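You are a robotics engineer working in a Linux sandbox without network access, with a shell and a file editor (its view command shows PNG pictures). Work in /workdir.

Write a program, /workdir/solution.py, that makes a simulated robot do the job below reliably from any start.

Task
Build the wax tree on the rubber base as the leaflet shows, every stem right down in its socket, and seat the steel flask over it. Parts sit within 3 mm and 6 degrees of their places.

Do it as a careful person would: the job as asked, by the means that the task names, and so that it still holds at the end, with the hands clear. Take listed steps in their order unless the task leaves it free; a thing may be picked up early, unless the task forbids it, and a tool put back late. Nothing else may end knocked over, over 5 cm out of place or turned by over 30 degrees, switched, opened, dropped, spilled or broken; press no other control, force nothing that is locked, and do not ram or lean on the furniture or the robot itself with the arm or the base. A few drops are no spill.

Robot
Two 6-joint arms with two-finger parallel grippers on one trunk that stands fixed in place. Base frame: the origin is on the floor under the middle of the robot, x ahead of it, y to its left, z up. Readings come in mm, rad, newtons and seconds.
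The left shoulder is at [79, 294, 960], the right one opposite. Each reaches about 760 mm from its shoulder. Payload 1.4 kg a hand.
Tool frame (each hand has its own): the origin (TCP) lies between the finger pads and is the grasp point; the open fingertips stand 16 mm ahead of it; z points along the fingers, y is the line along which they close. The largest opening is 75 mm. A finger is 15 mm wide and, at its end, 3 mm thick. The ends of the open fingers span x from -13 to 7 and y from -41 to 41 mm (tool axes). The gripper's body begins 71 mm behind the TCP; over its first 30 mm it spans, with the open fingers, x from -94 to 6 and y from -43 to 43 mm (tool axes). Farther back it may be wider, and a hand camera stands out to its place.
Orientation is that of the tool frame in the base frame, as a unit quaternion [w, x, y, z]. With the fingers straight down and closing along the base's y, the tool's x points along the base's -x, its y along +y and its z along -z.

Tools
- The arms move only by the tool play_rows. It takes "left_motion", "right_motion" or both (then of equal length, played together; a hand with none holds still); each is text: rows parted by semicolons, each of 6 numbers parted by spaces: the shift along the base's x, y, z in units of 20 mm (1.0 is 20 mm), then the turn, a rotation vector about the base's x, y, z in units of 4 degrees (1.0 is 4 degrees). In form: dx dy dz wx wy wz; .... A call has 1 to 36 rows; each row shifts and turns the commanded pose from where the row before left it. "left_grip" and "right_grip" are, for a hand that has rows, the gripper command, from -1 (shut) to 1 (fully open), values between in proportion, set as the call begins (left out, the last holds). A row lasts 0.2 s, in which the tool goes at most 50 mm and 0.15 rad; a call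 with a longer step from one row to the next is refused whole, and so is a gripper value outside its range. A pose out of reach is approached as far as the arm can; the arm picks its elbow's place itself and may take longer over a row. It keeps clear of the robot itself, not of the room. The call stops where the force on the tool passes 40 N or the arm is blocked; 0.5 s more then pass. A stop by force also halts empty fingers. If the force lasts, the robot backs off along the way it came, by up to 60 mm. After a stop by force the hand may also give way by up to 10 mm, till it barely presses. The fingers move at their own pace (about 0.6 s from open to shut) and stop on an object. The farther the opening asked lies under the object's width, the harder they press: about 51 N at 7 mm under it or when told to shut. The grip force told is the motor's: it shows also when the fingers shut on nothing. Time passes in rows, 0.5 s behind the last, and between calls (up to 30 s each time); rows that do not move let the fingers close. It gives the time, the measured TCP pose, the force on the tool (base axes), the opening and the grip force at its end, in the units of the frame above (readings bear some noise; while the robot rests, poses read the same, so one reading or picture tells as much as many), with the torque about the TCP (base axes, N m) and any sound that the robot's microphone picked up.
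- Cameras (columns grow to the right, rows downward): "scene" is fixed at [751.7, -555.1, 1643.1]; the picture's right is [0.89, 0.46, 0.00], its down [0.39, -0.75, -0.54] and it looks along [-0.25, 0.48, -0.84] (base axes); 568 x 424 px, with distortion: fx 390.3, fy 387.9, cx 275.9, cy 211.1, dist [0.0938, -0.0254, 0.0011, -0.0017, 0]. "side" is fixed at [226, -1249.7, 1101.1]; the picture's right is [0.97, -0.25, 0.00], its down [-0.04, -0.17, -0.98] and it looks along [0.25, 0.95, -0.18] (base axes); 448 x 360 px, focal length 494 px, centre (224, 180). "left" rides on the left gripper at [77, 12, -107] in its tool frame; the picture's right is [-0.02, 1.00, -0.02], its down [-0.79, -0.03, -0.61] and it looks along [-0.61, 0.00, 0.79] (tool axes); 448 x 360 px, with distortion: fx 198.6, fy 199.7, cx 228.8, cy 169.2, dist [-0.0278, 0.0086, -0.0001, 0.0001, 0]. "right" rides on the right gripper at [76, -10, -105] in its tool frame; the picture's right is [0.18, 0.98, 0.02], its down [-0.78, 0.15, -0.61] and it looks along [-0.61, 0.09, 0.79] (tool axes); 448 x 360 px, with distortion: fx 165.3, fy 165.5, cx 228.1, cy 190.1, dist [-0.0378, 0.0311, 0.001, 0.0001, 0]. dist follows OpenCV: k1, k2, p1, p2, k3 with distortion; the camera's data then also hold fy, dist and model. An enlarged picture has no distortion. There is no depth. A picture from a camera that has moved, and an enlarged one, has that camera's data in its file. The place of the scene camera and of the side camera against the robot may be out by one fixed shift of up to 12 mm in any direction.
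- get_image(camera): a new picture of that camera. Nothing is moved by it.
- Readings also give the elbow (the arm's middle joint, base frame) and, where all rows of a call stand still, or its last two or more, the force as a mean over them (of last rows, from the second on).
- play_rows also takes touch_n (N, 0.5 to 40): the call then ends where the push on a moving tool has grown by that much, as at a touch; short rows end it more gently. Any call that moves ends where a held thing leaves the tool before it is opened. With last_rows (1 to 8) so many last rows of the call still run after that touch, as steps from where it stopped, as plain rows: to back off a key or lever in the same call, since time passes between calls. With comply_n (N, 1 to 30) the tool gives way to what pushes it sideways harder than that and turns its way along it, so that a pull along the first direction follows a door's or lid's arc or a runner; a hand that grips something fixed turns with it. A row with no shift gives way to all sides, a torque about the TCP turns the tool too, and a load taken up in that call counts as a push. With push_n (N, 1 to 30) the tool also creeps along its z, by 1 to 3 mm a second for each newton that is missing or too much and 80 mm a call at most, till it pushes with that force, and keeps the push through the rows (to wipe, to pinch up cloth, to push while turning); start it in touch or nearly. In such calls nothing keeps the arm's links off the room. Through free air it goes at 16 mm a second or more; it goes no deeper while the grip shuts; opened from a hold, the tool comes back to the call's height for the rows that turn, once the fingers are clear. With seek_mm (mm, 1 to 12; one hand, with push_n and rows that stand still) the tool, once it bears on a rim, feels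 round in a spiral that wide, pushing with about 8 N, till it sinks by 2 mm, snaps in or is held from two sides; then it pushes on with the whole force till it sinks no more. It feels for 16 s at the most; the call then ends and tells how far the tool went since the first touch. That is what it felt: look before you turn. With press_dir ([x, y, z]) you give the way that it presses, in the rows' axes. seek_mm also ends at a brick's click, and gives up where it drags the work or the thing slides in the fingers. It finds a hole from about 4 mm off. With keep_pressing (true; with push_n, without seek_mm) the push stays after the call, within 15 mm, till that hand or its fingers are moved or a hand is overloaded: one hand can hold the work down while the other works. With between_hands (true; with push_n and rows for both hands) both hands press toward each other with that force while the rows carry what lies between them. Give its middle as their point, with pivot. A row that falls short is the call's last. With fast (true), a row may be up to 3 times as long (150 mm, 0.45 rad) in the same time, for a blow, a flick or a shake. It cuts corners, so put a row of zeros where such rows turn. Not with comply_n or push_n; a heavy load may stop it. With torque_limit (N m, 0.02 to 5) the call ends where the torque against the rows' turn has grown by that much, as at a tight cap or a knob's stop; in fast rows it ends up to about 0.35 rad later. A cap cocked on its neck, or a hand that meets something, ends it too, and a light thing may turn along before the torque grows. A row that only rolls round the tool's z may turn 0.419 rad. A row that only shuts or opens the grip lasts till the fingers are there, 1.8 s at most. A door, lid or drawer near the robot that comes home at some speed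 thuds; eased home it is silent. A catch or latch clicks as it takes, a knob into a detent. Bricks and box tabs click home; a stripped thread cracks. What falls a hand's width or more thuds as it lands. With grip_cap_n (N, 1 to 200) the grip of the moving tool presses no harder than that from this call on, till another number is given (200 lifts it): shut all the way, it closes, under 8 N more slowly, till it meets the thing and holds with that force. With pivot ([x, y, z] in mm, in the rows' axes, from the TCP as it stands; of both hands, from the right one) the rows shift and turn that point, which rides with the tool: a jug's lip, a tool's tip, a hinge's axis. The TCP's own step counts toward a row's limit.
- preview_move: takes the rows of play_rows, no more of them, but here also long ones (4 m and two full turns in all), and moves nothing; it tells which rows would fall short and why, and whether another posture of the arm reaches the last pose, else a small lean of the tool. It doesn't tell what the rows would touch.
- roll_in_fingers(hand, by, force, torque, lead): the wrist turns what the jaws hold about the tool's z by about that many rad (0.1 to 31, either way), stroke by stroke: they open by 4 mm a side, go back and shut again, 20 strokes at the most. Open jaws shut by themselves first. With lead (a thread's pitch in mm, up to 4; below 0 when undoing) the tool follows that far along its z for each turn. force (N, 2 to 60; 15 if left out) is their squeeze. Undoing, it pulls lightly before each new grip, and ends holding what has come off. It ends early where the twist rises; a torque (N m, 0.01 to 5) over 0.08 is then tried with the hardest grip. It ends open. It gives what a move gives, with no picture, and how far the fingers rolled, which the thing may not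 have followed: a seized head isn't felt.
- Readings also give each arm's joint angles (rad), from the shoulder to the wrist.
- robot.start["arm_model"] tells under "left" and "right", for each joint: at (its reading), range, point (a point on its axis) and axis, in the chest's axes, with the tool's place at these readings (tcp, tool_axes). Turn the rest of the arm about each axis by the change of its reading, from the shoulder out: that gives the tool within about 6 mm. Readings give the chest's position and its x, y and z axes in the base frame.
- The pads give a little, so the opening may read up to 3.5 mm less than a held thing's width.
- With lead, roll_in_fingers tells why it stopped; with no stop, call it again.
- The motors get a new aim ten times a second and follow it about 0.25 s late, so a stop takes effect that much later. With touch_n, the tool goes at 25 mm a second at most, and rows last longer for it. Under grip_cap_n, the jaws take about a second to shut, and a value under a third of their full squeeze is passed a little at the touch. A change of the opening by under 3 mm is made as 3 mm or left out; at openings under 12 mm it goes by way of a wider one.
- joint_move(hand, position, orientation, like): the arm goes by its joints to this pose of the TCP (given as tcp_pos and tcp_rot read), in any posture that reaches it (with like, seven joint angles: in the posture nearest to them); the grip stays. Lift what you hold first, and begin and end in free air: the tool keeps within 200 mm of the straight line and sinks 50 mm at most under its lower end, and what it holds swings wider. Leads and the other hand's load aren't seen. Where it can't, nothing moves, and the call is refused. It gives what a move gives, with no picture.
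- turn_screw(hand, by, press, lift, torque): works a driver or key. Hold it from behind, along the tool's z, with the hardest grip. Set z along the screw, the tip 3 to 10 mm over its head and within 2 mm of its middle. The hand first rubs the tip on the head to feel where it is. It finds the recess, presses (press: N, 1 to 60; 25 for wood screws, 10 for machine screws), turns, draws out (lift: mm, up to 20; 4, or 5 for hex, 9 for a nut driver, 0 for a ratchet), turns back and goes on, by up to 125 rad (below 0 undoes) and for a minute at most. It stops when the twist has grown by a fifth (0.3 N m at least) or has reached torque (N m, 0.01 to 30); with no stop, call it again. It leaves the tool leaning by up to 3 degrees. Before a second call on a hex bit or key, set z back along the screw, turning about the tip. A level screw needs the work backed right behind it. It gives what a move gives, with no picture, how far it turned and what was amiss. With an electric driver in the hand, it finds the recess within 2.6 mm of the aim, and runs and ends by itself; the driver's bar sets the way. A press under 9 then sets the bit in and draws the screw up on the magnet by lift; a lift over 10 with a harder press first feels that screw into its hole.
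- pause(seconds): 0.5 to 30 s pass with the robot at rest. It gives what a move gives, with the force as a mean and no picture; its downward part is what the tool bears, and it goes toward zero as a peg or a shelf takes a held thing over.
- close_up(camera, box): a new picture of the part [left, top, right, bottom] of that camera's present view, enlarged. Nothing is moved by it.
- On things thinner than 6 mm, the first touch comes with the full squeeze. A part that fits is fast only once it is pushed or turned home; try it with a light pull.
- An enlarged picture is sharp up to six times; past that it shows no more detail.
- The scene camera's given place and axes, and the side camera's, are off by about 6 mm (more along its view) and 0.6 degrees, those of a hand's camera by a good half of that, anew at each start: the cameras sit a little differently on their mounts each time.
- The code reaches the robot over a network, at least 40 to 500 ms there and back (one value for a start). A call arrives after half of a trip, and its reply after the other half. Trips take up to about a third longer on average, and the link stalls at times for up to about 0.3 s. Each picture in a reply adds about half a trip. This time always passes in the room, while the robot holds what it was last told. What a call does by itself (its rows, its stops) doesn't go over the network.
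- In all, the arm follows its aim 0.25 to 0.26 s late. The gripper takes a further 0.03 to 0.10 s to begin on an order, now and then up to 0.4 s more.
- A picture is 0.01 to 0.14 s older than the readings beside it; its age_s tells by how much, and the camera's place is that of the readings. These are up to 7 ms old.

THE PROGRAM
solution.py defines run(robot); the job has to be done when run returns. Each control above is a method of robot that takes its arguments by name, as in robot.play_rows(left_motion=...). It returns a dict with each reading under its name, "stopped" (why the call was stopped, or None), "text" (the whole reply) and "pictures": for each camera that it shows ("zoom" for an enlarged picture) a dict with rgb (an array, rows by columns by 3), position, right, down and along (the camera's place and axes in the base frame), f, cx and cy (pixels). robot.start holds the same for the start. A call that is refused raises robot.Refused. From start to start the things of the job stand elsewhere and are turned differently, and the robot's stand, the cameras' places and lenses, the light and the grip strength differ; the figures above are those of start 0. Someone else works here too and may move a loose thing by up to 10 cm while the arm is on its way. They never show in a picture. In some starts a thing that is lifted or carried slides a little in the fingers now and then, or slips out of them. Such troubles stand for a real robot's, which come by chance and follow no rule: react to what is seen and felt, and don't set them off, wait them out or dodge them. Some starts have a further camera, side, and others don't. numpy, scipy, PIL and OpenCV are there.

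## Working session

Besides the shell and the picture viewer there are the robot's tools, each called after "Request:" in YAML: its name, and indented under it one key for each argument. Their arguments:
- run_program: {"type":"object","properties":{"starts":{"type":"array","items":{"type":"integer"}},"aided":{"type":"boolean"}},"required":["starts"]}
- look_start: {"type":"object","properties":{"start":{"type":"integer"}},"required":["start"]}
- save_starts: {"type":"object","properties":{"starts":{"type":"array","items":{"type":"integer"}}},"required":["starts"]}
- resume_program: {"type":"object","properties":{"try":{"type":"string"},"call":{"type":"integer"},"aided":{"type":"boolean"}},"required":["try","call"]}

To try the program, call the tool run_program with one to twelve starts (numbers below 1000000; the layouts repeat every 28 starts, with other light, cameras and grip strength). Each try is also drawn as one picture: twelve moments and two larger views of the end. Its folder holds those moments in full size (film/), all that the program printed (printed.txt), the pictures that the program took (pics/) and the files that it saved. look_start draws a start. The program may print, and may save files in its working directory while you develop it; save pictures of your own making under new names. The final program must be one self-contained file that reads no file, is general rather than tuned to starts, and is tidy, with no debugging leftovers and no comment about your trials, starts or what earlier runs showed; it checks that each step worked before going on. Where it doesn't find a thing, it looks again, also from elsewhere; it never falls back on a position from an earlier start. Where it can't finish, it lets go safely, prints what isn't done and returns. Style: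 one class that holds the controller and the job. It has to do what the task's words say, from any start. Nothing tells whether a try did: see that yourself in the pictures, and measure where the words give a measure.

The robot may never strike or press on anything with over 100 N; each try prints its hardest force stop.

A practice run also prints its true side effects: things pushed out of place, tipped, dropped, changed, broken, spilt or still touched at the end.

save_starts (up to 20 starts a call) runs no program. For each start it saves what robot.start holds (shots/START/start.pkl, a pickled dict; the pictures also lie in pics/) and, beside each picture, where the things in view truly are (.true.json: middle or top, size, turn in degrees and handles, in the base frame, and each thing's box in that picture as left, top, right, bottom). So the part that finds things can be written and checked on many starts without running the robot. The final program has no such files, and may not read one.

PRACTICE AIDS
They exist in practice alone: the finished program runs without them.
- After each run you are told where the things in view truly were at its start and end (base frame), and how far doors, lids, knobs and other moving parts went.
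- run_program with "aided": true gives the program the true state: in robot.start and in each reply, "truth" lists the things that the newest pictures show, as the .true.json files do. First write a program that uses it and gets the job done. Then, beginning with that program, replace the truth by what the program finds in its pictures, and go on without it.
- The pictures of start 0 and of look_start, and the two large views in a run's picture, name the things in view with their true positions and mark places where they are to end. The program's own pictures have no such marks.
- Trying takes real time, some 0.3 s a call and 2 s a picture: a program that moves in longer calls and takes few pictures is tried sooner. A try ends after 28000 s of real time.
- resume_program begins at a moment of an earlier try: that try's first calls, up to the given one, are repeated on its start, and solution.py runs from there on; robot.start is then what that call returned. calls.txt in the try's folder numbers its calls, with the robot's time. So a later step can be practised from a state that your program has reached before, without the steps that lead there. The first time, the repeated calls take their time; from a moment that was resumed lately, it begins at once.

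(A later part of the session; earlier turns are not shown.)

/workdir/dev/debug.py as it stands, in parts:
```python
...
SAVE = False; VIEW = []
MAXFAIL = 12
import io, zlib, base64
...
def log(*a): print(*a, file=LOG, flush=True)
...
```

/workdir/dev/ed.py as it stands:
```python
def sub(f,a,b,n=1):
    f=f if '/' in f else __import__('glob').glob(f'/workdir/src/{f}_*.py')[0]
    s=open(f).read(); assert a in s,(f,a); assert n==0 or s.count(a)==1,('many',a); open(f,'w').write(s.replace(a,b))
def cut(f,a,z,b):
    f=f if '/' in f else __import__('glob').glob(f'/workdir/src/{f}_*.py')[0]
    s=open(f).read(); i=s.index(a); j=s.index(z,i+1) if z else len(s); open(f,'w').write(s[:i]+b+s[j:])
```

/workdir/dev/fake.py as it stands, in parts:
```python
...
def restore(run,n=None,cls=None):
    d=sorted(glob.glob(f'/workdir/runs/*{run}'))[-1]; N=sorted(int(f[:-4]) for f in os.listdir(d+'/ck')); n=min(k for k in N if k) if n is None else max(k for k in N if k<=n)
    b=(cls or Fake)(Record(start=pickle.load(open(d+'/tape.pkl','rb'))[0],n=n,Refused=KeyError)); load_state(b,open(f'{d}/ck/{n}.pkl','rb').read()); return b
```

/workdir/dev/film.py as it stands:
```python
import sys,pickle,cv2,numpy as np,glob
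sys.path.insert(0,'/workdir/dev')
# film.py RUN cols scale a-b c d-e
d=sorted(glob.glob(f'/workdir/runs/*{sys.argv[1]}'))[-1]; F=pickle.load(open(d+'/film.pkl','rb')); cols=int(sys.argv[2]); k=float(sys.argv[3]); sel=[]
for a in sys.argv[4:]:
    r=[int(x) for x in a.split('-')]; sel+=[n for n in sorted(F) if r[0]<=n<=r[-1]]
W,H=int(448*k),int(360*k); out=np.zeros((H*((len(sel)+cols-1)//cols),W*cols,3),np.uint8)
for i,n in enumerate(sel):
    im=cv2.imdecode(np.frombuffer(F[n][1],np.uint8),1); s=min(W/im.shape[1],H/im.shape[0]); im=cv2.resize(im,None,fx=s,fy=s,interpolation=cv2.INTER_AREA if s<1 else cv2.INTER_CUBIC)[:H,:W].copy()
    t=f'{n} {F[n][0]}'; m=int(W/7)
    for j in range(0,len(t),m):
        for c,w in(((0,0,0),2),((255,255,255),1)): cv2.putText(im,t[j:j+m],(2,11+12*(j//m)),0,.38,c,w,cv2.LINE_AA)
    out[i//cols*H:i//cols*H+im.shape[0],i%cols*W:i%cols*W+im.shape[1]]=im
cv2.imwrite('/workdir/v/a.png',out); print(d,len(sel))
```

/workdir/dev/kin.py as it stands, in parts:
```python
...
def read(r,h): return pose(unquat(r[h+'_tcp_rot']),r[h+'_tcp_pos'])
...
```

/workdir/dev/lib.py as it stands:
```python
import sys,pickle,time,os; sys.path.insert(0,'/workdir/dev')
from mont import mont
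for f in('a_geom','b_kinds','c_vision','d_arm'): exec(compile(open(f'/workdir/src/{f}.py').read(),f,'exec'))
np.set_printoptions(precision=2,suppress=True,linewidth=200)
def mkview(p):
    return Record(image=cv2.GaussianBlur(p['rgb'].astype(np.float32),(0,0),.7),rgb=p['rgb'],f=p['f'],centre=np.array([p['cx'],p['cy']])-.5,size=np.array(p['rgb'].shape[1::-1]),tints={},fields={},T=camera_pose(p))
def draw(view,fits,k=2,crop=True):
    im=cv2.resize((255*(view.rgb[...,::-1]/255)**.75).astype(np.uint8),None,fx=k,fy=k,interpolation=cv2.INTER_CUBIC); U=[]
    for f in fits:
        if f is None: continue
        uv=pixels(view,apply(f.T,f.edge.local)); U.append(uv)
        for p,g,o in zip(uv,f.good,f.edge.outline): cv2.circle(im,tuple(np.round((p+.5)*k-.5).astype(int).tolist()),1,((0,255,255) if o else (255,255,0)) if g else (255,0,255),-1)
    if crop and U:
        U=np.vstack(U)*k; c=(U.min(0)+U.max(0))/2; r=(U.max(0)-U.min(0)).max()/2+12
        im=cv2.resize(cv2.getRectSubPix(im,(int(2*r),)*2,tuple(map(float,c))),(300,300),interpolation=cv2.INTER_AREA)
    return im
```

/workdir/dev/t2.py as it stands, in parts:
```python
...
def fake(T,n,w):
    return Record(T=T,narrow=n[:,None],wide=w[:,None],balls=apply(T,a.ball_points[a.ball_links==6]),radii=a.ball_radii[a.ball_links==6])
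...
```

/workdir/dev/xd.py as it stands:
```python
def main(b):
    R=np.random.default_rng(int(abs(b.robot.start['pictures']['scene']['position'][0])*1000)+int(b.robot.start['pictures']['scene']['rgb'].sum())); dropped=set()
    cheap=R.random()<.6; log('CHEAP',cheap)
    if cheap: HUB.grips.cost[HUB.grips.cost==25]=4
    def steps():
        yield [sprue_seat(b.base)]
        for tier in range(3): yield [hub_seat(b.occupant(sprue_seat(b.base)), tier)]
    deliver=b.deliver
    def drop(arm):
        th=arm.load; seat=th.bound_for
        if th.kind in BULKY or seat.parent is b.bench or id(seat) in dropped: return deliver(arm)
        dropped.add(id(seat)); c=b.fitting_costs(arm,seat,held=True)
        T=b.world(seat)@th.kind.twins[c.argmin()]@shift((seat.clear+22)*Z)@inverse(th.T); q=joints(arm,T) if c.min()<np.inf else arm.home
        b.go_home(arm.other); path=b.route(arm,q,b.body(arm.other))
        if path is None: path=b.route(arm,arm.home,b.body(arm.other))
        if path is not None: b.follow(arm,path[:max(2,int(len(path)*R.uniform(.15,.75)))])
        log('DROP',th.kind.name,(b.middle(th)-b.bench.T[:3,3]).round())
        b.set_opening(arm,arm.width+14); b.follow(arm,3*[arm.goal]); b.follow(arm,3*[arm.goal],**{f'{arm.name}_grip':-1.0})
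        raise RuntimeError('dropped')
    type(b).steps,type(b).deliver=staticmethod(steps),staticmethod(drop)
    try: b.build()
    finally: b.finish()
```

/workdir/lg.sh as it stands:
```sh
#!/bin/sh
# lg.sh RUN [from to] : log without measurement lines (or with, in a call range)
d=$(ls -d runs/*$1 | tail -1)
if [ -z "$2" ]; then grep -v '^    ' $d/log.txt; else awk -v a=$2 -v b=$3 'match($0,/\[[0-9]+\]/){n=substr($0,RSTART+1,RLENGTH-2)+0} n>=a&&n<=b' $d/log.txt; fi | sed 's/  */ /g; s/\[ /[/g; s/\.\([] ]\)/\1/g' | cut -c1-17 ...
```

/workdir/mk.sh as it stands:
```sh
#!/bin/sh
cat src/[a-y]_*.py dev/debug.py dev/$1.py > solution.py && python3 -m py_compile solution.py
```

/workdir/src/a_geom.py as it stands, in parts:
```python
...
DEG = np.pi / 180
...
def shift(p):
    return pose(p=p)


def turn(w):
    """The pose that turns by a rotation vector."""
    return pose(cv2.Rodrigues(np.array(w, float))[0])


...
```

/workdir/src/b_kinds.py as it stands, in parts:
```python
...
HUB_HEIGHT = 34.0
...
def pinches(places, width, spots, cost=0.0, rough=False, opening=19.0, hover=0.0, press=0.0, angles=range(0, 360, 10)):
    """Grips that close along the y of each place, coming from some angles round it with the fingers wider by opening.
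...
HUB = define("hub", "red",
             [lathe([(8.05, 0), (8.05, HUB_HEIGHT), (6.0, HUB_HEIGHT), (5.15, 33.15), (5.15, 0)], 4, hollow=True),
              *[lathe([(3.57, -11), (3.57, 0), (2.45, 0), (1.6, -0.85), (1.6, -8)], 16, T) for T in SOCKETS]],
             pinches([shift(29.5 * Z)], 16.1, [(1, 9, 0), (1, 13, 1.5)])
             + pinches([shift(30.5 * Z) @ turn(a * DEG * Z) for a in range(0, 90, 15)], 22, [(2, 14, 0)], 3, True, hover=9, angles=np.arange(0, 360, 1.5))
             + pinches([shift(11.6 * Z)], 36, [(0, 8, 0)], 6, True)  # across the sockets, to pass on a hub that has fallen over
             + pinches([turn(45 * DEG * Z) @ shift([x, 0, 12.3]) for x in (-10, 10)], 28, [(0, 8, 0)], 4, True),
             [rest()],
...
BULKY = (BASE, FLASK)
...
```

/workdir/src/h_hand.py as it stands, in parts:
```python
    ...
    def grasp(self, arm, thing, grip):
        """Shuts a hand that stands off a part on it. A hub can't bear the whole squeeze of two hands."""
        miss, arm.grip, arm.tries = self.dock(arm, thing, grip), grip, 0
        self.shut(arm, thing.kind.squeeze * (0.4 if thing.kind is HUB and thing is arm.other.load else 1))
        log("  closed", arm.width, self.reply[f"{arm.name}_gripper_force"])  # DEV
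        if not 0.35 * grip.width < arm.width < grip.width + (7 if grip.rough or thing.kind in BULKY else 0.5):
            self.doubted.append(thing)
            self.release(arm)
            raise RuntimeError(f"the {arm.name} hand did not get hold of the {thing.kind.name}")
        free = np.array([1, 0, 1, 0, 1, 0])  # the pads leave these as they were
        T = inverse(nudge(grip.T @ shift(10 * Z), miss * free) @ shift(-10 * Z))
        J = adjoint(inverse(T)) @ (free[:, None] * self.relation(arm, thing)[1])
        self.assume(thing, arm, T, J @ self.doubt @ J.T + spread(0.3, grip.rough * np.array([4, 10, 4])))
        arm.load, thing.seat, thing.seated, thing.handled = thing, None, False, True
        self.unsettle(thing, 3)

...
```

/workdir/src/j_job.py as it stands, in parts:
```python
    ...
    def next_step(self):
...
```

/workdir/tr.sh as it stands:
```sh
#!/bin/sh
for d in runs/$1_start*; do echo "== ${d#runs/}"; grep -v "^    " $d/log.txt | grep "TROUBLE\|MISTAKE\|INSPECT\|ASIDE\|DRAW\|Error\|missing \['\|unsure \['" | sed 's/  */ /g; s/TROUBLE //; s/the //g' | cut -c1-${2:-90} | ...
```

```bash
cd /workdir && python3 - <<'EOF'
import pickle,numpy as np,glob,re
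st,tape=pickle.load(open('runs/054_start1/tape.pkl','rb'))
for n in (462,463,466,477,480,483,484,485,486):
    name,k,r=tape[n-1]
    print(n,name,{a:(b if not isinstance(b,str) else b.count(';')+1) for a,b in k.items()},[r.get(x) for x in ('clock','left_gripper_width','left_gripper_force','right_gripper_width','right_gripper_force','left_ft_force','right_ft_force')])
W=[]
for f in glob.glob('runs/0[345]*/log.txt'):
    t=open(f).read()
    for m in re.finditer(r'PICK hub [^\n]* 16.1 \[((?!PICK|PASS).)*?closed ([\d.]+) ([\d.]+)',t,re.S): W.append((float(m[2]),float(m[3])))
W=np.array(W); print(len(W),np.sort(W[:,0])[:12],np.percentile(W[:,0],[10,50,90]),np.percentile(W[:,1],[0,10,50,90,100]))
EOF
grep -h "^PASS" runs/055*/log.txt | grep " 16.1" | sed 's/.*16.1//; s/  */ /g' | sort | uniq -c | sort -rn | head -8; python3 dev/film.py 054_start1 2 1.2 481-482
```

```text
462 play_rows {'right_motion': 5, 'right_grip': -1.0, 'grip_cap_n': 8} [771.0, 28.8, 0.2, 27.4, 5.8, [-1.1, -0.1, 1.8], [-0.3, 1.2, 0.0]]
463 play_rows {'right_motion': 10} [773.8, 28.8, 0.1, 27.4, 5.2, [-0.4, 0.4, 0.2], [-1.0, -0.2, -0.2]]
466 play_rows {'left_motion': 2, 'left_grip': -0.06399999999999995} [777.0, 34.7, 0.0, 27.4, 5.8, [0.0, -1.6, 1.5], [0.2, -0.2, -1.5]]
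477 play_rows {'left_motion': 16} [813.6, 34.7, 0.0, 27.4, 6.0, [-1.1, 0.3, 0.6], [-1.2, 0.2, 0.6]]
480 play_rows {'left_motion': 13} [818.0, 34.7, 0.1, 27.4, 5.6, [-1.5, 0.3, 1.2], [-1.9, -1.2, 0.2]]
483 play_rows {'left_motion': 5, 'left_grip': -1.0, 'grip_cap_n': 8} [822.8, 14.6, 5.8, 25.2, 7.6, [-3.0, 0.4, 0.5], [-1.8, -1.0, -0.2]]
484 play_rows {'right_motion': 2} [824.0, 14.6, 6.0, 25.2, 7.3, [-0.9, 0.0, 0.4], [0.4, 0.1, -0.8]]
485 play_rows {'right_motion': 2, 'right_grip': 0.01866666666666683} [825.4, 14.6, 5.9, 38.1, 0.0, [-2.1, 1.3, 1.3], [-0.7, 0.7, -0.2]]
486 play_rows {'right_motion': 11} [828.4, 14.6, 5.8, 38.1, 0.1, [-1.3, 0.4, 0.0], [2.4, 0.8, -0.7]]
233 [14.6 15.4 15.4 15.5 15.5 15.5 15.5 15.5 15.5 15.5 15.5 15.5] [15.5 15.7 15.8] [ 4.4   6.32  8.7  11.1  12.6 ]
      5  [ 0.5 -0. -0.9 -13.7 -0. 38.5]
      5  [ 0.3 0. -0.9 -9.1 0. 40.7]
      2  [-0.3 0. -0.9 11.1 0. 40.7]
      2  [-0.2 0. -1. 6.1 0. 42.1]
      2  [-0. 0. -1. 1. 0. 42.5]
      2  [ 0.6 -0. -0.8 -18. -0. 35.6]
      2  [ 0.5 0. -0.9 -13.7 0. 38.5]
      2  [ 0.3 -0. -0.9 -9.1 -0. 36.7]
/workdir/runs/054_start1 2
```

View /workdir/v/a.png

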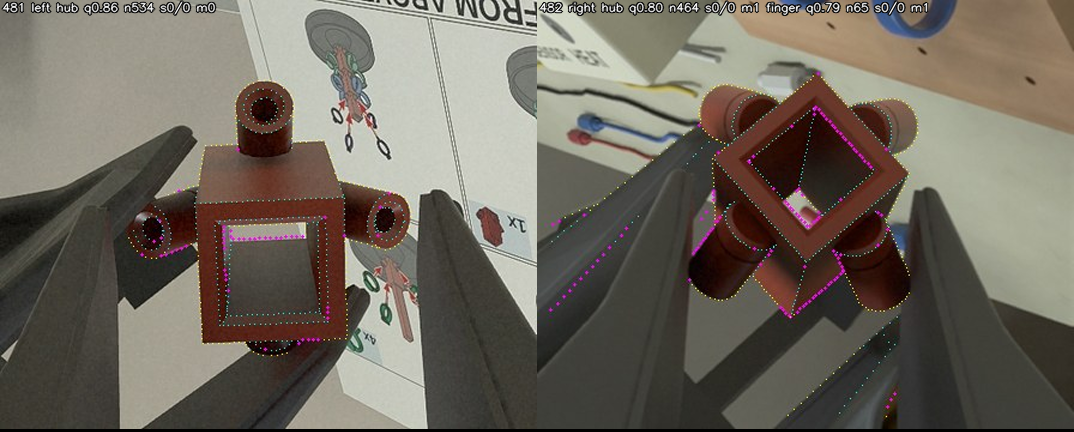

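```bash
cd /workdir && sed -i "s/ A hub can't bear the whole squeeze of two hands\./ A hub is brittle, so a second hand shuts on it more gently./" src/h_hand.py && python3 - <<'EOF'
s=open('dev/xd.py').read()
s=s.replace("    cheap=R.random()<.6; log('CHEAP',cheap)\n    if cheap: HUB.grips.cost[HUB.grips.cost==25]=4\n","    global MAXFAIL; MAXFAIL=5; t0=time.time()\n")
s=s.replace("if th.kind in BULKY or","if th.kind is not HUB or").replace("    def steps():\n","    def steps():\n        if time.time()-t0>1800: raise KeyError('time')\n")
open('dev/xd.py','w').write(s)
EOF
sed -i 's/^MAXFAIL = 12/MAXFAIL = 16/' dev/debug.py; ./mk.sh xd
```

```text
(no output)
```

Request:
run_program:
  starts: [2,4,6,9,11,16,19,21]

```text
start 2: the program ran to its end; ended at 671 s after 509 calls; force stops 0; side effects: none; picture: runs/056_start2/film.png
truly, at the start (base frame, mm): rubber sprue base middle [491.0, -58.0, 755.0], turned 44.0 degrees; square wax sprue middle [620.0, -249.0, 813.0], turned -108.0 degrees; wax sprue hub middle [649.0, 3.0, 761.0], turned -36.0 degrees; signet ring pattern middle [397.0, 306.0, 748.0], turned 160.0 degrees; signet ring pattern middle [590.0, 218.0, 748.0], turned 3.0 degrees; signet ring pattern middle [687.0, 103.0, 748.0], turned 0.0 degrees; signet ring pattern middle [476.0, 301.0, 748.0], turned 61.0 degrees; wax sprue hub middle [507.0, -260.0, 761.0], turned 47.0 degrees; wide band pattern middle [487.0, 152.0, 769.0], turned -27.0 degrees; wide band pattern middle [536.0, 104.0, 769.0], turned -125.0 degrees; wide band pattern middle [484.0, 108.0, 769.0], turned 62.0 degrees; wide band pattern middle [481.0, 64.0, 769.0], turned -96.0 degrees; wax sprue hub middle [493.0, -410.0, 761.0], turned 162.0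 degrees; solitaire pattern middle [543.0, 191.0, 770.0], turned -100.0 degrees; solitaire pattern middle [539.0, 148.0, 770.0], turned -82.0 degrees; solitaire pattern middle [491.0, 196.0, 770.0], turned 102.0 degrees
truly, at the end (base frame, mm): rubber sprue base middle [384.0, -33.0, 755.0], turned 46.0 degrees; square wax sprue middle [385.0, -33.0, 811.0], turned -43.0 degrees; wax sprue hub middle [385.0, -33.0, 851.0], turned -43.0 degrees; signet ring pattern middle [397.0, 306.0, 748.0], turned 160.0 degrees; signet ring pattern middle [590.0, 218.0, 748.0], turned 3.0 degrees; signet ring pattern middle [687.0, 103.0, 748.0], turned 0.0 degrees; signet ring pattern middle [476.0, 301.0, 748.0], turned 61.0 degrees; wax sprue hub middle [384.0, -33.0, 783.0], turned 47.0 degrees; wide band pattern middle [487.0, 152.0, 769.0], turned -27.0 degrees; wide band pattern middle [536.0, 104.0, 769.0], turned -125.0 degrees; wide band pattern middle [484.0, 108.0, 769.0], turned 62.0 degrees; wide band pattern middle [481.0, 64.0, 769.0], turned -96.0 degrees; wax sprue hub middle [385.0, -33.0, 817.0], turned -133.0 degrees; solitaire pattern middle [543.0, 191.0, 770.0], turned -100.0 degrees; solitaire pattern middle [539.0, 148.0, 770.0], turned -82.0 degrees; solitaire pattern middle [491.0, 196.0, 770.0], turned 102.0 degrees
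Not done (no headway). Not in place: flask, signet ring, wide band, solitaire, signet ring, wide band, solitaire, signet ring, wide band, solitaire, signet ring, wide band, solitaire.
seated 4 calls 509 time 839 wait 682 peak 285 MB

start 4: the program ran to its end; ended at 1214 s after 950 calls; force stops 0; side effects: none; picture: runs/056_start4/film.png
truly, at the start (base frame, mm): rubber sprue base middle [440.0, -81.0, 745.0], turned -176.0 degrees; square wax sprue middle [482.0, -170.0, 802.0], turned -159.0 degrees; wax sprue hub middle [259.0, -48.0, 751.0], turned 62.0 degrees; signet ring pattern middle [237.0, 115.0, 737.0], turned 141.0 degrees; signet ring pattern middle [337.0, -107.0, 737.0], turned -14.0 degrees; signet ring pattern middle [552.0, 211.0, 737.0], turned -136.0 degrees; signet ring pattern middle [347.0, -43.0, 737.0], turned -94.0 degrees; wax sprue hub middle [395.0, -212.0, 751.0], turned 150.0 degrees; wide band pattern middle [445.0, 87.0, 758.0], turned -11.0 degrees; wide band pattern middle [418.0, 186.0, 758.0], turned -170.0 degrees; wide band pattern middle [457.0, 130.0, 758.0], turned -107.0 degrees; wide band pattern middle [480.0, 214.0, 758.0], turned 33.0 degrees; wax sprue hub middle [532.0, 75.0, 751.0], turned 179.0 degrees; solitaire pattern middle [395.0, 101.0, 759.0], turned 158.0 degrees; solitaire pattern middle [407.0, 143.0, 759.0], turned 136.0 degrees; solitaire pattern middle [469.0, 172.0, 759.0], turned -101.0 degrees
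truly, at the end (base frame, mm): rubber sprue base middle [351.0, 3.0, 745.0], turned -134.0 degrees; square wax sprue middle [351.0, 3.0, 800.0], turned -46.0 degrees; wax sprue hub middle [351.0, 3.0, 807.0], turned -137.0 degrees; signet ring pattern middle [237.0, 115.0, 737.0], turned 141.0 degrees; signet ring pattern middle [337.0, -107.0, 737.0], turned -14.0 degrees; signet ring pattern middle [552.0, 211.0, 737.0], turned -136.0 degrees; signet ring pattern middle [288.0, -91.0, 737.0], turned -45.0 degrees; wax sprue hub middle [133.0, 132.0, 59.0], turned 15.0 degrees; wide band pattern middle [445.0, 87.0, 758.0], turned -11.0 degrees; wide band pattern middle [418.0, 186.0, 758.0], turned -170.0 degrees; wide band pattern middle [457.0, 130.0, 758.0], turned -107.0 degrees; wide band pattern middle [480.0, 214.0, 758.0], turned 33.0 degrees; wax sprue hub middle [351.0, 3.0, 773.0], turned 136.0 degrees; solitaire pattern middle [395.0, 101.0, 759.0], turned 158.0 degrees; solitaire pattern middle [407.0, 143.0, 759.0], turned 136.0 degrees; solitaire pattern middle [469.0, 172.0, 759.0], turned -101.0 degrees
Not done (a hub was missing). Not in place: flask, hub, signet ring, wide band, solitaire, signet ring, wide band, solitaire, signet ring, wide band, solitaire, signet ring, wide band, solitaire.
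KeyError: 'gave up'
seated 3 calls 950 time 1518 wait 1210 peak 308 MB

start 6: the program ran to its end; ended at 635 s after 446 calls; force stops 0; side effects: none; picture: runs/056_start6/film.png
truly, at the start (base frame, mm): rubber sprue base middle [499.0, 33.0, 747.0], turned -162.0 degrees; square wax sprue middle [460.0, -134.0, 804.0], turned -56.0 degrees; wax sprue hub middle [333.0, 69.0, 753.0], turned -119.0 degrees; signet ring pattern middle [616.0, 139.0, 740.0], turned 74.0 degrees; signet ring pattern middle [647.0, 217.0, 740.0], turned -80.0 degrees; signet ring pattern middle [661.0, 304.0, 740.0], turned 101.0 degrees; signet ring pattern middle [536.0, -65.0, 740.0], turned -92.0 degrees; wax sprue hub middle [443.0, -336.0, 753.0], turned 93.0 degrees; wide band pattern middle [483.0, 268.0, 761.0], turned -89.0 degrees; wide band pattern middle [432.0, 261.0, 761.0], turned -60.0 degrees; wide band pattern middle [489.0, 224.0, 761.0], turned 58.0 degrees; wide band pattern middle [443.0, 173.0, 761.0], turned 91.0 degrees; wax sprue hub middle [388.0, -35.0, 753.0], turned -127.0 degrees; solitaire pattern middle [477.0, 311.0, 761.0], turned 37.0 degrees; solitaire pattern middle [426.0, 304.0, 761.0], turned 81.0 degrees; solitaire pattern middle [438.0, 217.0, 761.0], turned -170.0 degrees
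truly, at the end (base frame, mm): rubber sprue base middle [429.0, 56.0, 747.0], turned -123.0 degrees; square wax sprue middle [430.0, 56.0, 803.0], turned -33.0 degrees; wax sprue hub middle [429.0, 56.0, 775.0], turned 147.0 degrees; signet ring pattern middle [616.0, 139.0, 740.0], turned 74.0 degrees; signet ring pattern middle [647.0, 217.0, 740.0], turned -80.0 degrees; signet ring pattern middle [661.0, 304.0, 740.0], turned 101.0 degrees; signet ring pattern middle [536.0, -65.0, 740.0], turned -92.0 degrees; wax sprue hub middle [430.0, 56.0, 809.0], turned 147.0 degrees; wide band pattern middle [483.0, 268.0, 761.0], turned -89.0 degrees; wide band pattern middle [432.0, 261.0, 761.0], turned -60.0 degrees; wide band pattern middle [489.0, 224.0, 761.0], turned 58.0 degrees; wide band pattern middle [443.0, 173.0, 761.0], turned 91.0 degrees; wax sprue hub middle [431.0, 56.0, 843.0], turned -122.0 degrees; solitaire pattern middle [477.0, 311.0, 761.0], turned 37.0 degrees; solitaire pattern middle [426.0, 304.0, 761.0], turned 81.0 degrees; solitaire pattern middle [438.0, 217.0, 761.0], turned -170.0 degrees
Not done (no headway). Not in place: flask, signet ring, wide band, solitaire, signet ring, wide band, solitaire, signet ring, wide band, solitaire, signet ring, wide band, solitaire.
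seated 4 calls 446 time 854 wait 676 peak 269 MB

start 9: the program ran to its end; ended at 952 s after 550 calls; force stops 0; side effects: none; picture: runs/056_start9/film.png
truly, at the start (base frame, mm): rubber sprue base middle [409.0, 69.0, 755.0], turned -163.0 degrees; square wax sprue middle [593.0, -131.0, 812.0], turned 135.0 degrees; wax sprue hub middle [310.0, 172.0, 761.0], turned 128.0 degrees; signet ring pattern middle [613.0, 28.0, 747.0], turned -115.0 degrees; signet ring pattern middle [324.0, -104.0, 747.0], turned 20.0 degrees; signet ring pattern middle [403.0, 380.0, 747.0], turned 60.0 degrees; signet ring pattern middle [609.0, 102.0, 747.0], turned -91.0 degrees; wax sprue hub middle [528.0, -37.0, 761.0], turned 103.0 degrees; wide band pattern middle [479.0, 218.0, 769.0], turned -10.0 degrees; wide band pattern middle [485.0, 262.0, 769.0], turned -130.0 degrees; wide band pattern middle [428.0, 225.0, 769.0], turned -84.0 degrees; wide band pattern middle [422.0, 181.0, 769.0], turned -11.0 degrees; wax sprue hub middle [359.0, -176.0, 761.0], turned 102.0 degrees; solitaire pattern middle [433.0, 268.0, 769.0], turned 109.0 degrees; solitaire pattern middle [490.0, 306.0, 769.0], turned 53.0 degrees; solitaire pattern middle [438.0, 312.0, 769.0], turned -34.0 degrees
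truly, at the end (base frame, mm): rubber sprue base middle [374.0, -10.0, 755.0], turned -130.0 degrees; square wax sprue middle [374.0, -10.0, 810.0], turned -129.0 degrees; wax sprue hub middle [374.0, -10.0, 783.0], turned 51.0 degrees; signet ring pattern middle [613.0, 28.0, 747.0], turned -115.0 degrees; signet ring pattern middle [324.0, -104.0, 747.0], turned 20.0 degrees; signet ring pattern middle [403.0, 380.0, 747.0], turned 60.0 degrees; signet ring pattern middle [609.0, 102.0, 747.0], turned -91.0 degrees; wax sprue hub middle [374.0, -10.0, 817.0], turned -39.0 degrees; wide band pattern middle [479.0, 218.0, 769.0], turned -10.0 degrees; wide band pattern middle [485.0, 262.0, 769.0], turned -130.0 degrees; wide band pattern middle [428.0, 225.0, 769.0], turned -84.0 degrees; wide band pattern middle [422.0, 181.0, 769.0], turned -11.0 degrees; wax sprue hub middle [374.0, -10.0, 851.0], turned -129.0 degrees; solitaire pattern middle [433.0, 268.0, 769.0], turned 109.0 degrees; solitaire pattern middle [490.0, 306.0, 769.0], turned 53.0 degrees; solitaire pattern middle [438.0, 312.0, 769.0], turned -34.0 degrees
Not done (no headway). Not in place: flask, signet ring, wide band, solitaire, signet ring, wide band, solitaire, signet ring, wide band, solitaire, signet ring, wide band, solitaire.
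seated 4 calls 550 time 1125 wait 931 peak 296 MB

start 11: the program ran to its end; ended at 638 s after 395 calls; force stops 0; side effects: none; picture: runs/056_start11/film.png
truly, at the start (base frame, mm): rubber sprue base middle [410.0, 46.0, 750.0], turned -138.0 degrees; square wax sprue middle [416.0, -173.0, 808.0], turned -15.0 degrees; wax sprue hub middle [510.0, -113.0, 756.0], turned -82.0 degrees; signet ring pattern middle [535.0, -14.0, 743.0], turned 128.0 degrees; signet ring pattern middle [380.0, 368.0, 743.0], turned 125.0 degrees; signet ring pattern middle [239.0, 251.0, 743.0], turned 110.0 degrees; signet ring pattern middle [602.0, -89.0, 743.0], turned 33.0 degrees; wax sprue hub middle [442.0, -112.0, 756.0], turned 105.0 degrees; wide band pattern middle [418.0, 304.0, 764.0], turned 171.0 degrees; wide band pattern middle [446.0, 221.0, 764.0], turned -86.0 degrees; wide band pattern middle [397.0, 204.0, 764.0], turned -57.0 degrees; wide band pattern middle [411.0, 163.0, 764.0], turned 178.0 degrees; wax sprue hub middle [285.0, -211.0, 756.0], turned 30.0 degrees; solitaire pattern middle [369.0, 288.0, 765.0], turned 142.0 degrees; solitaire pattern middle [432.0, 263.0, 765.0], turned -132.0 degrees; solitaire pattern middle [383.0, 246.0, 765.0], turned 5.0 degrees
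truly, at the end (base frame, mm): rubber sprue base middle [407.0, 44.0, 750.0], turned -139.0 degrees; square wax sprue middle [407.0, 44.0, 806.0], turned -47.0 degrees; wax sprue hub middle [407.0, 44.0, 778.0], turned -48.0 degrees; signet ring pattern middle [535.0, -14.0, 743.0], turned 128.0 degrees; signet ring pattern middle [380.0, 368.0, 743.0], turned 125.0 degrees; signet ring pattern middle [239.0, 251.0, 743.0], turned 110.0 degrees; signet ring pattern middle [602.0, -89.0, 743.0], turned 33.0 degrees; wax sprue hub middle [407.0, 44.0, 812.0], turned 132.0 degrees; wide band pattern middle [418.0, 304.0, 764.0], turned 171.0 degrees; wide band pattern middle [446.0, 221.0, 764.0], turned -86.0 degrees; wide band pattern middle [397.0, 204.0, 764.0], turned -57.0 degrees; wide band pattern middle [411.0, 163.0, 764.0], turned 178.0 degrees; wax sprue hub middle [407.0, 43.0, 846.0], turned 43.0 degrees; solitaire pattern middle [369.0, 288.0, 765.0], turned 142.0 degrees; solitaire pattern middle [432.0, 263.0, 765.0], turned -132.0 degrees; solitaire pattern middle [383.0, 246.0, 765.0], turned 5.0 degrees
Not done (no headway). Not in place: flask, signet ring, wide band, solitaire, signet ring, wide band, solitaire, signet ring, wide band, solitaire, signet ring, wide band, solitaire.
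seated 4 calls 395 time 815 wait 650 peak 293 MB

start 16: the program ran to its end; ended at 636 s after 450 calls; force stops 0; side effects: none; picture: runs/056_start16/film.png
truly, at the start (base frame, mm): rubber sprue base middle [471.0, 42.0, 741.0], turned 23.0 degrees; square wax sprue middle [570.0, -167.0, 799.0], turned 103.0 degrees; wax sprue hub middle [554.0, -69.0, 747.0], turned -113.0 degrees; signet ring pattern middle [664.0, 279.0, 734.0], turned -61.0 degrees; signet ring pattern middle [418.0, 377.0, 734.0], turned 91.0 degrees; signet ring pattern middle [355.0, 271.0, 734.0], turned -42.0 degrees; signet ring pattern middle [381.0, 169.0, 734.0], turned -75.0 degrees; wax sprue hub middle [312.0, 59.0, 747.0], turned 99.0 degrees; wide band pattern middle [593.0, 262.0, 755.0], turned -81.0 degrees; wide band pattern middle [528.0, 241.0, 755.0], turned -165.0 degrees; wide band pattern middle [543.0, 140.0, 755.0], turned -98.0 degrees; wide band pattern middle [560.0, 181.0, 755.0], turned -55.0 degrees; wax sprue hub middle [466.0, -133.0, 747.0], turned 107.0 degrees; solitaire pattern middle [495.0, 159.0, 756.0], turned -137.0 degrees; solitaire pattern middle [512.0, 200.0, 756.0], turned -175.0 degrees; solitaire pattern middle [545.0, 282.0, 756.0], turned -38.0 degrees
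truly, at the end (base frame, mm): rubber sprue base middle [384.0, -3.0, 741.0], turned 46.0 degrees; square wax sprue middle [384.0, -3.0, 797.0], turned 137.0 degrees; wax sprue hub middle [385.0, -3.0, 837.0], turned -44.0 degrees; signet ring pattern middle [664.0, 279.0, 734.0], turned -61.0 degrees; signet ring pattern middle [418.0, 377.0, 734.0], turned 91.0 degrees; signet ring pattern middle [355.0, 271.0, 734.0], turned -42.0 degrees; signet ring pattern middle [381.0, 169.0, 734.0], turned -75.0 degrees; wax sprue hub middle [384.0, -3.0, 803.0], turned 46.0 degrees; wide band pattern middle [593.0, 262.0, 755.0], turned -81.0 degrees; wide band pattern middle [528.0, 241.0, 755.0], turned -165.0 degrees; wide band pattern middle [543.0, 140.0, 755.0], turned -98.0 degrees; wide band pattern middle [560.0, 181.0, 755.0], turned -55.0 degrees; wax sprue hub middle [384.0, -3.0, 769.0], turned 137.0 degrees; solitaire pattern middle [495.0, 159.0, 756.0], turned -137.0 degrees; solitaire pattern middle [512.0, 200.0, 756.0], turned -175.0 degrees; solitaire pattern middle [545.0, 282.0, 756.0], turned -38.0 degrees
Not done (no headway). Not in place: flask, signet ring, wide band, solitaire, signet ring, wide band, solitaire, signet ring, wide band, solitaire, signet ring, wide band, solitaire.
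seated 4 calls 450 time 839 wait 649 peak 267 MB

start 19: the program ran to its end; ended at 738 s after 464 calls; force stops 0; side effects: none; picture: runs/056_start19/film.png
truly, at the start (base frame, mm): rubber sprue base middle [416.0, 64.0, 746.0], turned 19.0 degrees; square wax sprue middle [615.0, -127.0, 804.0], turned -158.0 degrees; wax sprue hub middle [382.0, -66.0, 752.0], turned -7.0 degrees; signet ring pattern middle [654.0, 125.0, 739.0], turned 58.0 degrees; signet ring pattern middle [573.0, 134.0, 739.0], turned 146.0 degrees; signet ring pattern middle [599.0, 289.0, 739.0], turned 125.0 degrees; signet ring pattern middle [269.0, -75.0, 739.0], turned -100.0 degrees; wax sprue hub middle [371.0, -267.0, 752.0], turned 57.0 degrees; wide band pattern middle [454.0, 319.0, 760.0], turned -67.0 degrees; wide band pattern middle [473.0, 219.0, 760.0], turned 69.0 degrees; wide band pattern middle [424.0, 237.0, 760.0], turned 34.0 degrees; wide band pattern middle [488.0, 260.0, 760.0], turned -157.0 degrees; wax sprue hub middle [534.0, -178.0, 752.0], turned 92.0 degrees; solitaire pattern middle [503.0, 302.0, 761.0], turned 25.0 degrees; solitaire pattern middle [458.0, 178.0, 761.0], turned 142.0 degrees; solitaire pattern middle [409.0, 195.0, 761.0], turned 18.0 degrees
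truly, at the end (base frame, mm): rubber sprue base middle [359.0, 49.0, 746.0], turned 42.0 degrees; square wax sprue middle [360.0, 49.0, 802.0], turned -139.0 degrees; wax sprue hub middle [359.0, 49.0, 774.0], turned 41.0 degrees; signet ring pattern middle [654.0, 125.0, 739.0], turned 58.0 degrees; signet ring pattern middle [573.0, 134.0, 739.0], turned 146.0 degrees; signet ring pattern middle [599.0, 289.0, 739.0], turned 125.0 degrees; signet ring pattern middle [269.0, -75.0, 739.0], turned -100.0 degrees; wax sprue hub middle [360.0, 49.0, 808.0], turned 131.0 degrees; wide band pattern middle [454.0, 319.0, 760.0], turned -67.0 degrees; wide band pattern middle [473.0, 219.0, 760.0], turned 69.0 degrees; wide band pattern middle [424.0, 237.0, 760.0], turned 34.0 degrees; wide band pattern middle [488.0, 260.0, 760.0], turned -157.0 degrees; wax sprue hub middle [360.0, 50.0, 842.0], turned -50.0 degrees; solitaire pattern middle [503.0, 302.0, 761.0], turned 25.0 degrees; solitaire pattern middle [458.0, 178.0, 761.0], turned 142.0 degrees; solitaire pattern middle [409.0, 195.0, 761.0], turned 18.0 degrees
Not done (no headway). Not in place: flask, signet ring, wide band, solitaire, signet ring, wide band, solitaire, signet ring, wide band, solitaire, signet ring, wide band, solitaire.
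seated 4 calls 464 time 910 wait 721 peak 293 MB

start 21: the program ran to its end; ended at 737 s after 417 calls; force stops 0; side effects: none; picture: runs/056_start21/film.png
truly, at the start (base frame, mm): rubber sprue base middle [473.0, 59.0, 743.0], turned -34.0 degrees; square wax sprue middle [476.0, -87.0, 801.0], turned -115.0 degrees; wax sprue hub middle [478.0, 256.0, 749.0], turned 155.0 degrees; signet ring pattern middle [425.0, 201.0, 736.0], turned -84.0 degrees; signet ring pattern middle [515.0, 478.0, 736.0], turned 11.0 degrees; signet ring pattern middle [269.0, 104.0, 736.0], turned 148.0 degrees; signet ring pattern middle [479.0, 307.0, 736.0], turned 100.0 degrees; wax sprue hub middle [302.0, -194.0, 749.0], turned 109.0 degrees; wide band pattern middle [308.0, 361.0, 757.0], turned -177.0 degrees; wide band pattern middle [372.0, 337.0, 757.0], turned 104.0 degrees; wide band pattern middle [357.0, 379.0, 757.0], turned -85.0 degrees; wide band pattern middle [338.0, 278.0, 757.0], turned 155.0 degrees; wax sprue hub middle [351.0, -116.0, 749.0], turned -131.0 degrees; solitaire pattern middle [354.0, 237.0, 757.0], turned -9.0 degrees; solitaire pattern middle [323.0, 319.0, 757.0], turned -126.0 degrees; solitaire pattern middle [387.0, 296.0, 757.0], turned 6.0 degrees
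truly, at the end (base frame, mm): rubber sprue base middle [348.0, 27.0, 743.0], turned -45.0 degrees; square wax sprue middle [349.0, 27.0, 799.0], turned -136.0 degrees; wax sprue hub middle [349.0, 27.0, 805.0], turned -46.0 degrees; signet ring pattern middle [425.0, 201.0, 736.0], turned -84.0 degrees; signet ring pattern middle [515.0, 478.0, 736.0], turned 11.0 degrees; signet ring pattern middle [269.0, 104.0, 736.0], turned 148.0 degrees; signet ring pattern middle [479.0, 307.0, 736.0], turned 100.0 degrees; wax sprue hub middle [357.0, 95.0, 746.0], turned -95.0 degrees; wide band pattern middle [307.0, 361.0, 757.0], turned -177.0 degrees; wide band pattern middle [371.0, 337.0, 757.0], turned 104.0 degrees; wide band pattern middle [356.0, 378.0, 757.0], turned -85.0 degrees; wide band pattern middle [336.0, 278.0, 757.0], turned 146.0 degrees; wax sprue hub middle [348.0, 27.0, 771.0], turned -135.0 degrees; solitaire pattern middle [352.0, 236.0, 757.0], turned -10.0 degrees; solitaire pattern middle [322.0, 319.0, 757.0], turned -126.0 degrees; solitaire pattern middle [386.0, 296.0, 757.0], turned 6.0 degrees
Not done (no hand could take the hub). Not in place: flask, hub, signet ring, wide band, solitaire, signet ring, wide band, solitaire, signet ring, wide band, solitaire, signet ring, wide band, solitaire.
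KeyError: 'gave up'
seated 3 calls 417 time 876 wait 713 peak 281 MB
```

```bash
cd /workdir && export OMP_NUM_THREADS=1 OPENBLAS_NUM_THREADS=1 && ./tr.sh 056 48 | cut -c1-420; cat > /tmp/e1.py <<'EOF'
exec(open('/workdir/dev/ed.py').read())
sub('b',"""             + pinches([shift(11.6 * Z)], 36, [(0, 8, 0)], 6, True)  # across the sockets, to pass on a hub that has fallen over
""","""             + pinches([shift(17 * Z) @ turn(a * DEG * X) for a in (90, -90)], HUB_HEIGHT, [(0, 11, 0)], 8, True)  # the last three suit a fallen hub
             + pinches([shift(11.6 * Z)], 36, [(0, 8, 0)], 6, True)
""")
EOF
python3 /tmp/e1.py; cat > /tmp/t3.py <<'EOF'
exec(open('/workdir/dev/fake.py').read())
def log(*a):
    if a[0] in('PICK','PASS','SET','INSERT','ASIDE','costs','  direct') or 'TROUBLE' in a[0]: print(*a)
for run,n in (('056_start21',400),('054_start4',990)):
    b=restore(run,n); b.troubled=False; b.failures=1; c=sum(t.seated for t in b.things)
    for i in range(7):
        try: b.next_step()
        except RuntimeError as e: print('T',e); b.failures+=1
        if sum(t.seated for t in b.things)>c: break
EOF
python3 /tmp/t3.py | cut -c1-120
```

```text
== 056_start11
[170] dropped;[256] dropped;[339] dropped;
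== 056_start16
[204] dropped;[276] hub is not where it was;[304] dropped;[375] dropped;
== 056_start19
[188] dropped;[255] hub is not where it was;[302] dropped;[392] dropped;
== 056_start2
MISTAKE sprue [ 609. -257. 814.] False;MISTAKE sprue [ 288. -254. 815.] False;[232] dropped;[337] dropped;[447] dropped;
== 056_start21
missing [] unsure ['flask'];[196] dropped;[284] dropped;[358] dropped;INSPECT hub;[373] no hand could take hub;INSPECT hub;[381] no hand could take hub;INSPECT hub;[393] no hand could take hub;INSPECT hub;[402] no hand could take hub;INSPECT hub;[411] no hand could take hub;KeyError: 'gave up';
== 056_start4
missing [] unsure ['flask'];[249] dropped;[370] dropped;INSPECT hub;[390] no hand could take hub;INSPECT hub;[398] no hand could take hub;INSPECT hub;[410] no hand could take hub;INSPECT hub;[418] no hand could take hub;INSPECT hub;[526] no hand could take hub;[683] a hub was missing;[725] a hub was missing;INSPECT hub;[741] no hand could take hub;[905] a hub was missing;[947] a hub was missing;KeyError: 'gave up';
== 056_start6
[196] hub is not where it was;[231] dropped;[318] dropped;[396] dropped;
== 056_start9
MISTAKE sprue [ 597. -133. 810.] False;[243] dropped;[382] dropped;[459] dropped;
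costs [18. 17. 19. 20.] [17. 19. 18. 18.]
PICK signet ring [274. 106. 733.] right 3.0 [ -0.9  -0.2   0.3 -14.6  -4.7  22.3] pitch 64
  direct inf passing 18.4 relay inf
PASS 16.3 46 [504. 103. 852.] 10.8 [ 0.2 -0.  -1.  -0.  -0.  15. ]
  direct 5.2 passing inf relay inf
INSERT signet ring left [0.42 0.38 0.82]
costs [18. 46. 17. 18.] [17. 17. 17. 18.]
PICK signet ring [ 269. -113.  736.] right 3.0 [ 1.  -0.2 -0.2 25.2 -4.1 11.4] pitch 86
  direct inf passing 15.6 relay inf
PASS 12.8 36 [ 425. -132.  893.] 10.8 [-0.2 -0.  -1.   5.  -0.  14. ]
  direct 2.9 passing inf relay inf
INSERT signet ring left [-0.42 -0.39  0.82]
```

```bash
cd /workdir && export OMP_NUM_THREADS=1 OPENBLAS_NUM_THREADS=1 && sed -i "s/^for run,n in (/def steps(b):\n    yield [sprue_seat(b.base)]\n    for tier in range(3): yield [hub_seat(b.occupant(sprue_seat(b.base)), tier)]\nFake.steps=steps\nfor run,n in (('056_start4',398),/; s/    for i in range(7):/    print(run,[(b.middle(t).round(),b.world(t)[:3,2].round(2)) for t in b.known() if t.kind is HUB and not t.seated])\n    for i in range(5):/" /tmp/t3.py && python3 /tmp/t3.py | cut -c1-120 | uniq | head -40; ./lg.sh 056_start4 360 530 | grep "DROP\|hub q\|identify.*True" | cut -c1-100 | head -14;  python3 dev/film.py 056_start4 5 0.5 376-420
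```

```text
056_start4 [(array([403., 383., 746.]), array([-0.89, -0.43, -0.12])), (array([179., 557., 760.]), array([ 0.8 , -0.6 , 
costs [1000. 1000.] [1000.]
T no hand could take the hub
costs [1000. 1000.] [1000.]
T no hand could take the hub
costs [1000. 1000.] [1000.]
T no hand could take the hub
costs [1000. 1000.] [1000.]
T no hand could take the hub
costs [ 108. 1000.] [108.]
PICK hub [403. 383. 746.] left 22.0 [  1.   -0.    0.2 -28.1   0.    9.2] pitch 61
056_start21 [(array([363.,  98., 743.]), array([ 0.97, -0.21, -0.13]))]
costs [88.] [88.]
PICK hub [363.  98. 743.] left 34.0 [ -0.   1.   0.   0. -17.  11.] pitch 63
  direct inf passing 36.3 relay inf
PASS 32.8 41 [ 530.   30. 1005.] 28.0 [-0.5 -0.   0.9 14.8 -0.   2.3]
  direct inf passing 22.7 relay inf
PASS 20.6 34 [463.  27. 819.] 16.1 [  0.6   0.   -0.8 -18.   -0.   35.6]
  direct 7.6 passing inf relay inf
INSERT hub left [ 0.01 -0.01  1.  ]
054_start4 [(array([368.,  74., 748.]), array([0.97, 0.03, 0.23]))]
costs [97.] [97.]
PICK hub [368.  74. 748.] left 34.0 [  0.   1.  -0.   0. -17.  11.] pitch 62
  direct inf passing 37.2 relay inf
PASS 33.8 76 [ 535.    3. 1004.] 28.0 [-0.5 -0.   0.9 14.8 -0.   2.3]
  direct inf passing 21.0 relay inf
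PASS 18.7 32 [539. 108. 849.] 16.1 [-0.6 -0.  -0.8 20.  -0.  35.6]
  direct 6.8 passing inf relay inf
INSERT hub left [ 0. -0.  1.]
 [361] left hub q0.89 n436 s0/0 m1 [-0.1 -1.2 0.8 -0.5 -0.2 -0.2]
 [362] right hub q0.96 n241 s0/0 m1 [-0.5 1.5 -1.1 0 -0.2 0.1]
DROP hub [381 284 307]
 [381] identify left hub [401 384 751] 0.87 True
 [384] left hub q0.93 n371 s0/0 m0 [-2 -1.2 -1.3 0.2 -0.1 -0.3]
 [385] left hub q0.92 n375 s0/0 m0 [-0.5 0.9 -0.4 0 -0 -0 ]
 [392] left hub q0.93 n386 s0/0 m0 [0.4 -0.5 0.2 -0 0 -0 ]
 [393] left hub q0.92 n379 s0/0 m0 [0.4 -0.6 0.2 -0 -0 -0 ]
 [406] left hub q0.84 n442 s0/0 m1 [3 3.5 -0.7 0.2 -0.1 0.3]
 [409] left hub q0.87 n444 s0/0 m0 [0 0.4 0.1 0.1 0 -0.1]
 [414] left hub q0.76 n288 s0/0 m1* [-2 -3.6 -0.8 -0.1 0 -0.3]
 [415] left hub q0.74 n288 s0/0 m0** [0.4 -0.2 -0 -0 -0 -0 ]
 [425] left hub q0.94 n481 s0/0 m3 [-1.8 1.4 4.7 -0.3 -0.1 -0.6]
 [426] right hub q0.85 n229 s0/0 m1 [-4.1 7 -3.2 0.6 0.2 -0.4]
/workdir/runs/056_start4 22
```

View /workdir/v/a.png

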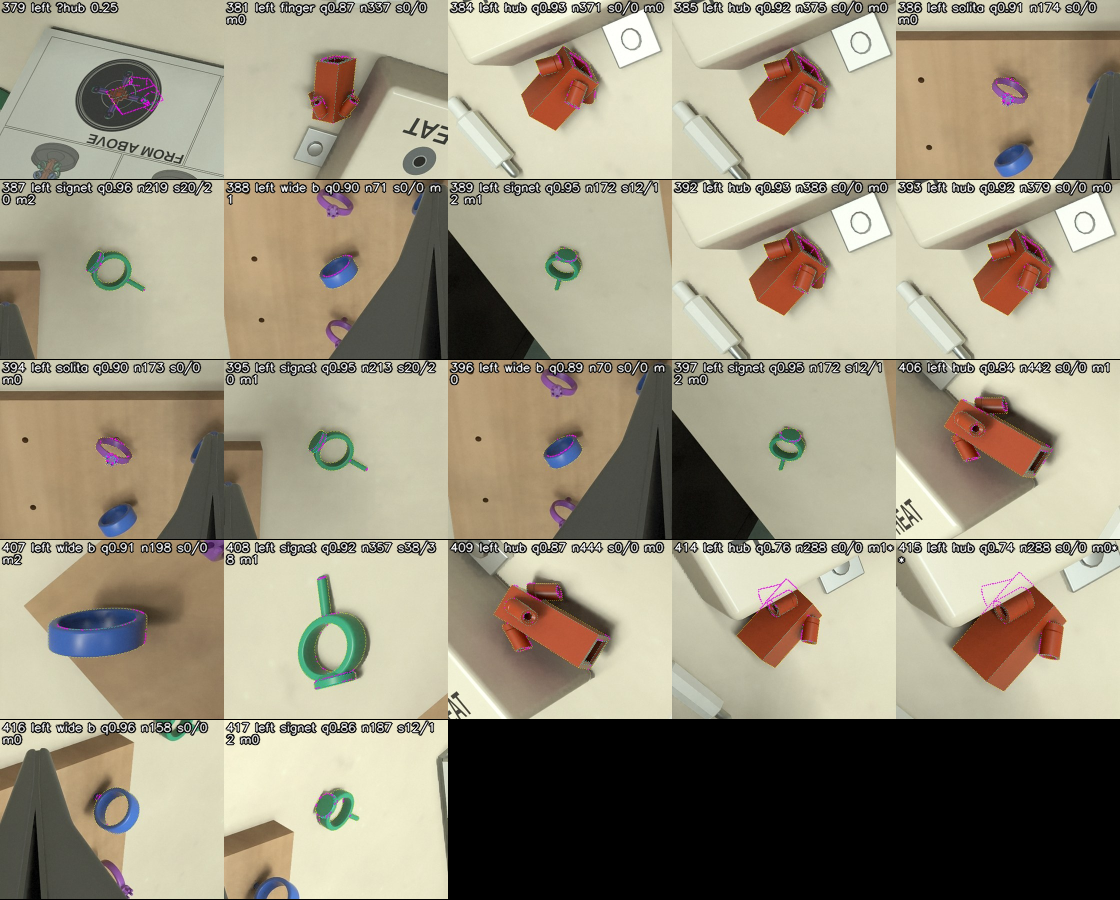

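```bash
cd /workdir && ./lg.sh 056_start4 | grep "^PICK hub\|DROP\|^PASS\|^INSERT hub\|^SET hub\|ASIDE\|!!\|closed\|MISTAKE" | cut -c1-120 | tail -14; grep "identify.*hub.*True" runs/056_start4/log.txt | tail -3; grep -h "^DROP hub" runs/05[46]*/log.txt | sed 's/.* \([0-9]*\)\.\]/\1/' | sort -n | tr '\n' ' '
```

```text
 closed 15.7 7.1
INSERT hub right [-0 -0 1]
PICK hub [257 -45 751] left 16.1 [-0.5 0 -0.9 15.8 0 34.5] pitch 60
 closed 15.7 8.6
DROP hub [381 284 307]
[368] !! ["left joints allow a turn about the tool's z of: [2.618, -1.571]", 'heard: thud']
PICK hub [402 384 746] left 22.0 [1 0 0.1 -28.3 -0 10.8] pitch 60
 closed 15.7 11.3
SET hub [500.02 -30 748.79] left
PICK hub [513 -19 747] right 28.0 [-0.9 0 0.5 15.7 0 10.5] pitch 68
 closed 27.3 5.8
PASS 20.1 25 [445 -54 830] 16.1 [-0.5 0 -0.9 15.8 0 38.5]
 closed 15.7 6.6
INSERT hub left [0 -0 1]
    [381] identify left hub [401. 384. 751.] 0.87 True
    [725] identify scene hub [180. 565. 751.] 0.8 True
    [947] identify scene hub [202. 578. 751.] 0.74 True
43 73 84 103 103 105 108 108 125 125 127 134 135 141 150 150 150 153 156 161 161 170 172 187 189 195 198 223 223 226 227 227 228 228 228 228 229 231 231 233 234 234 247 297 307 
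```

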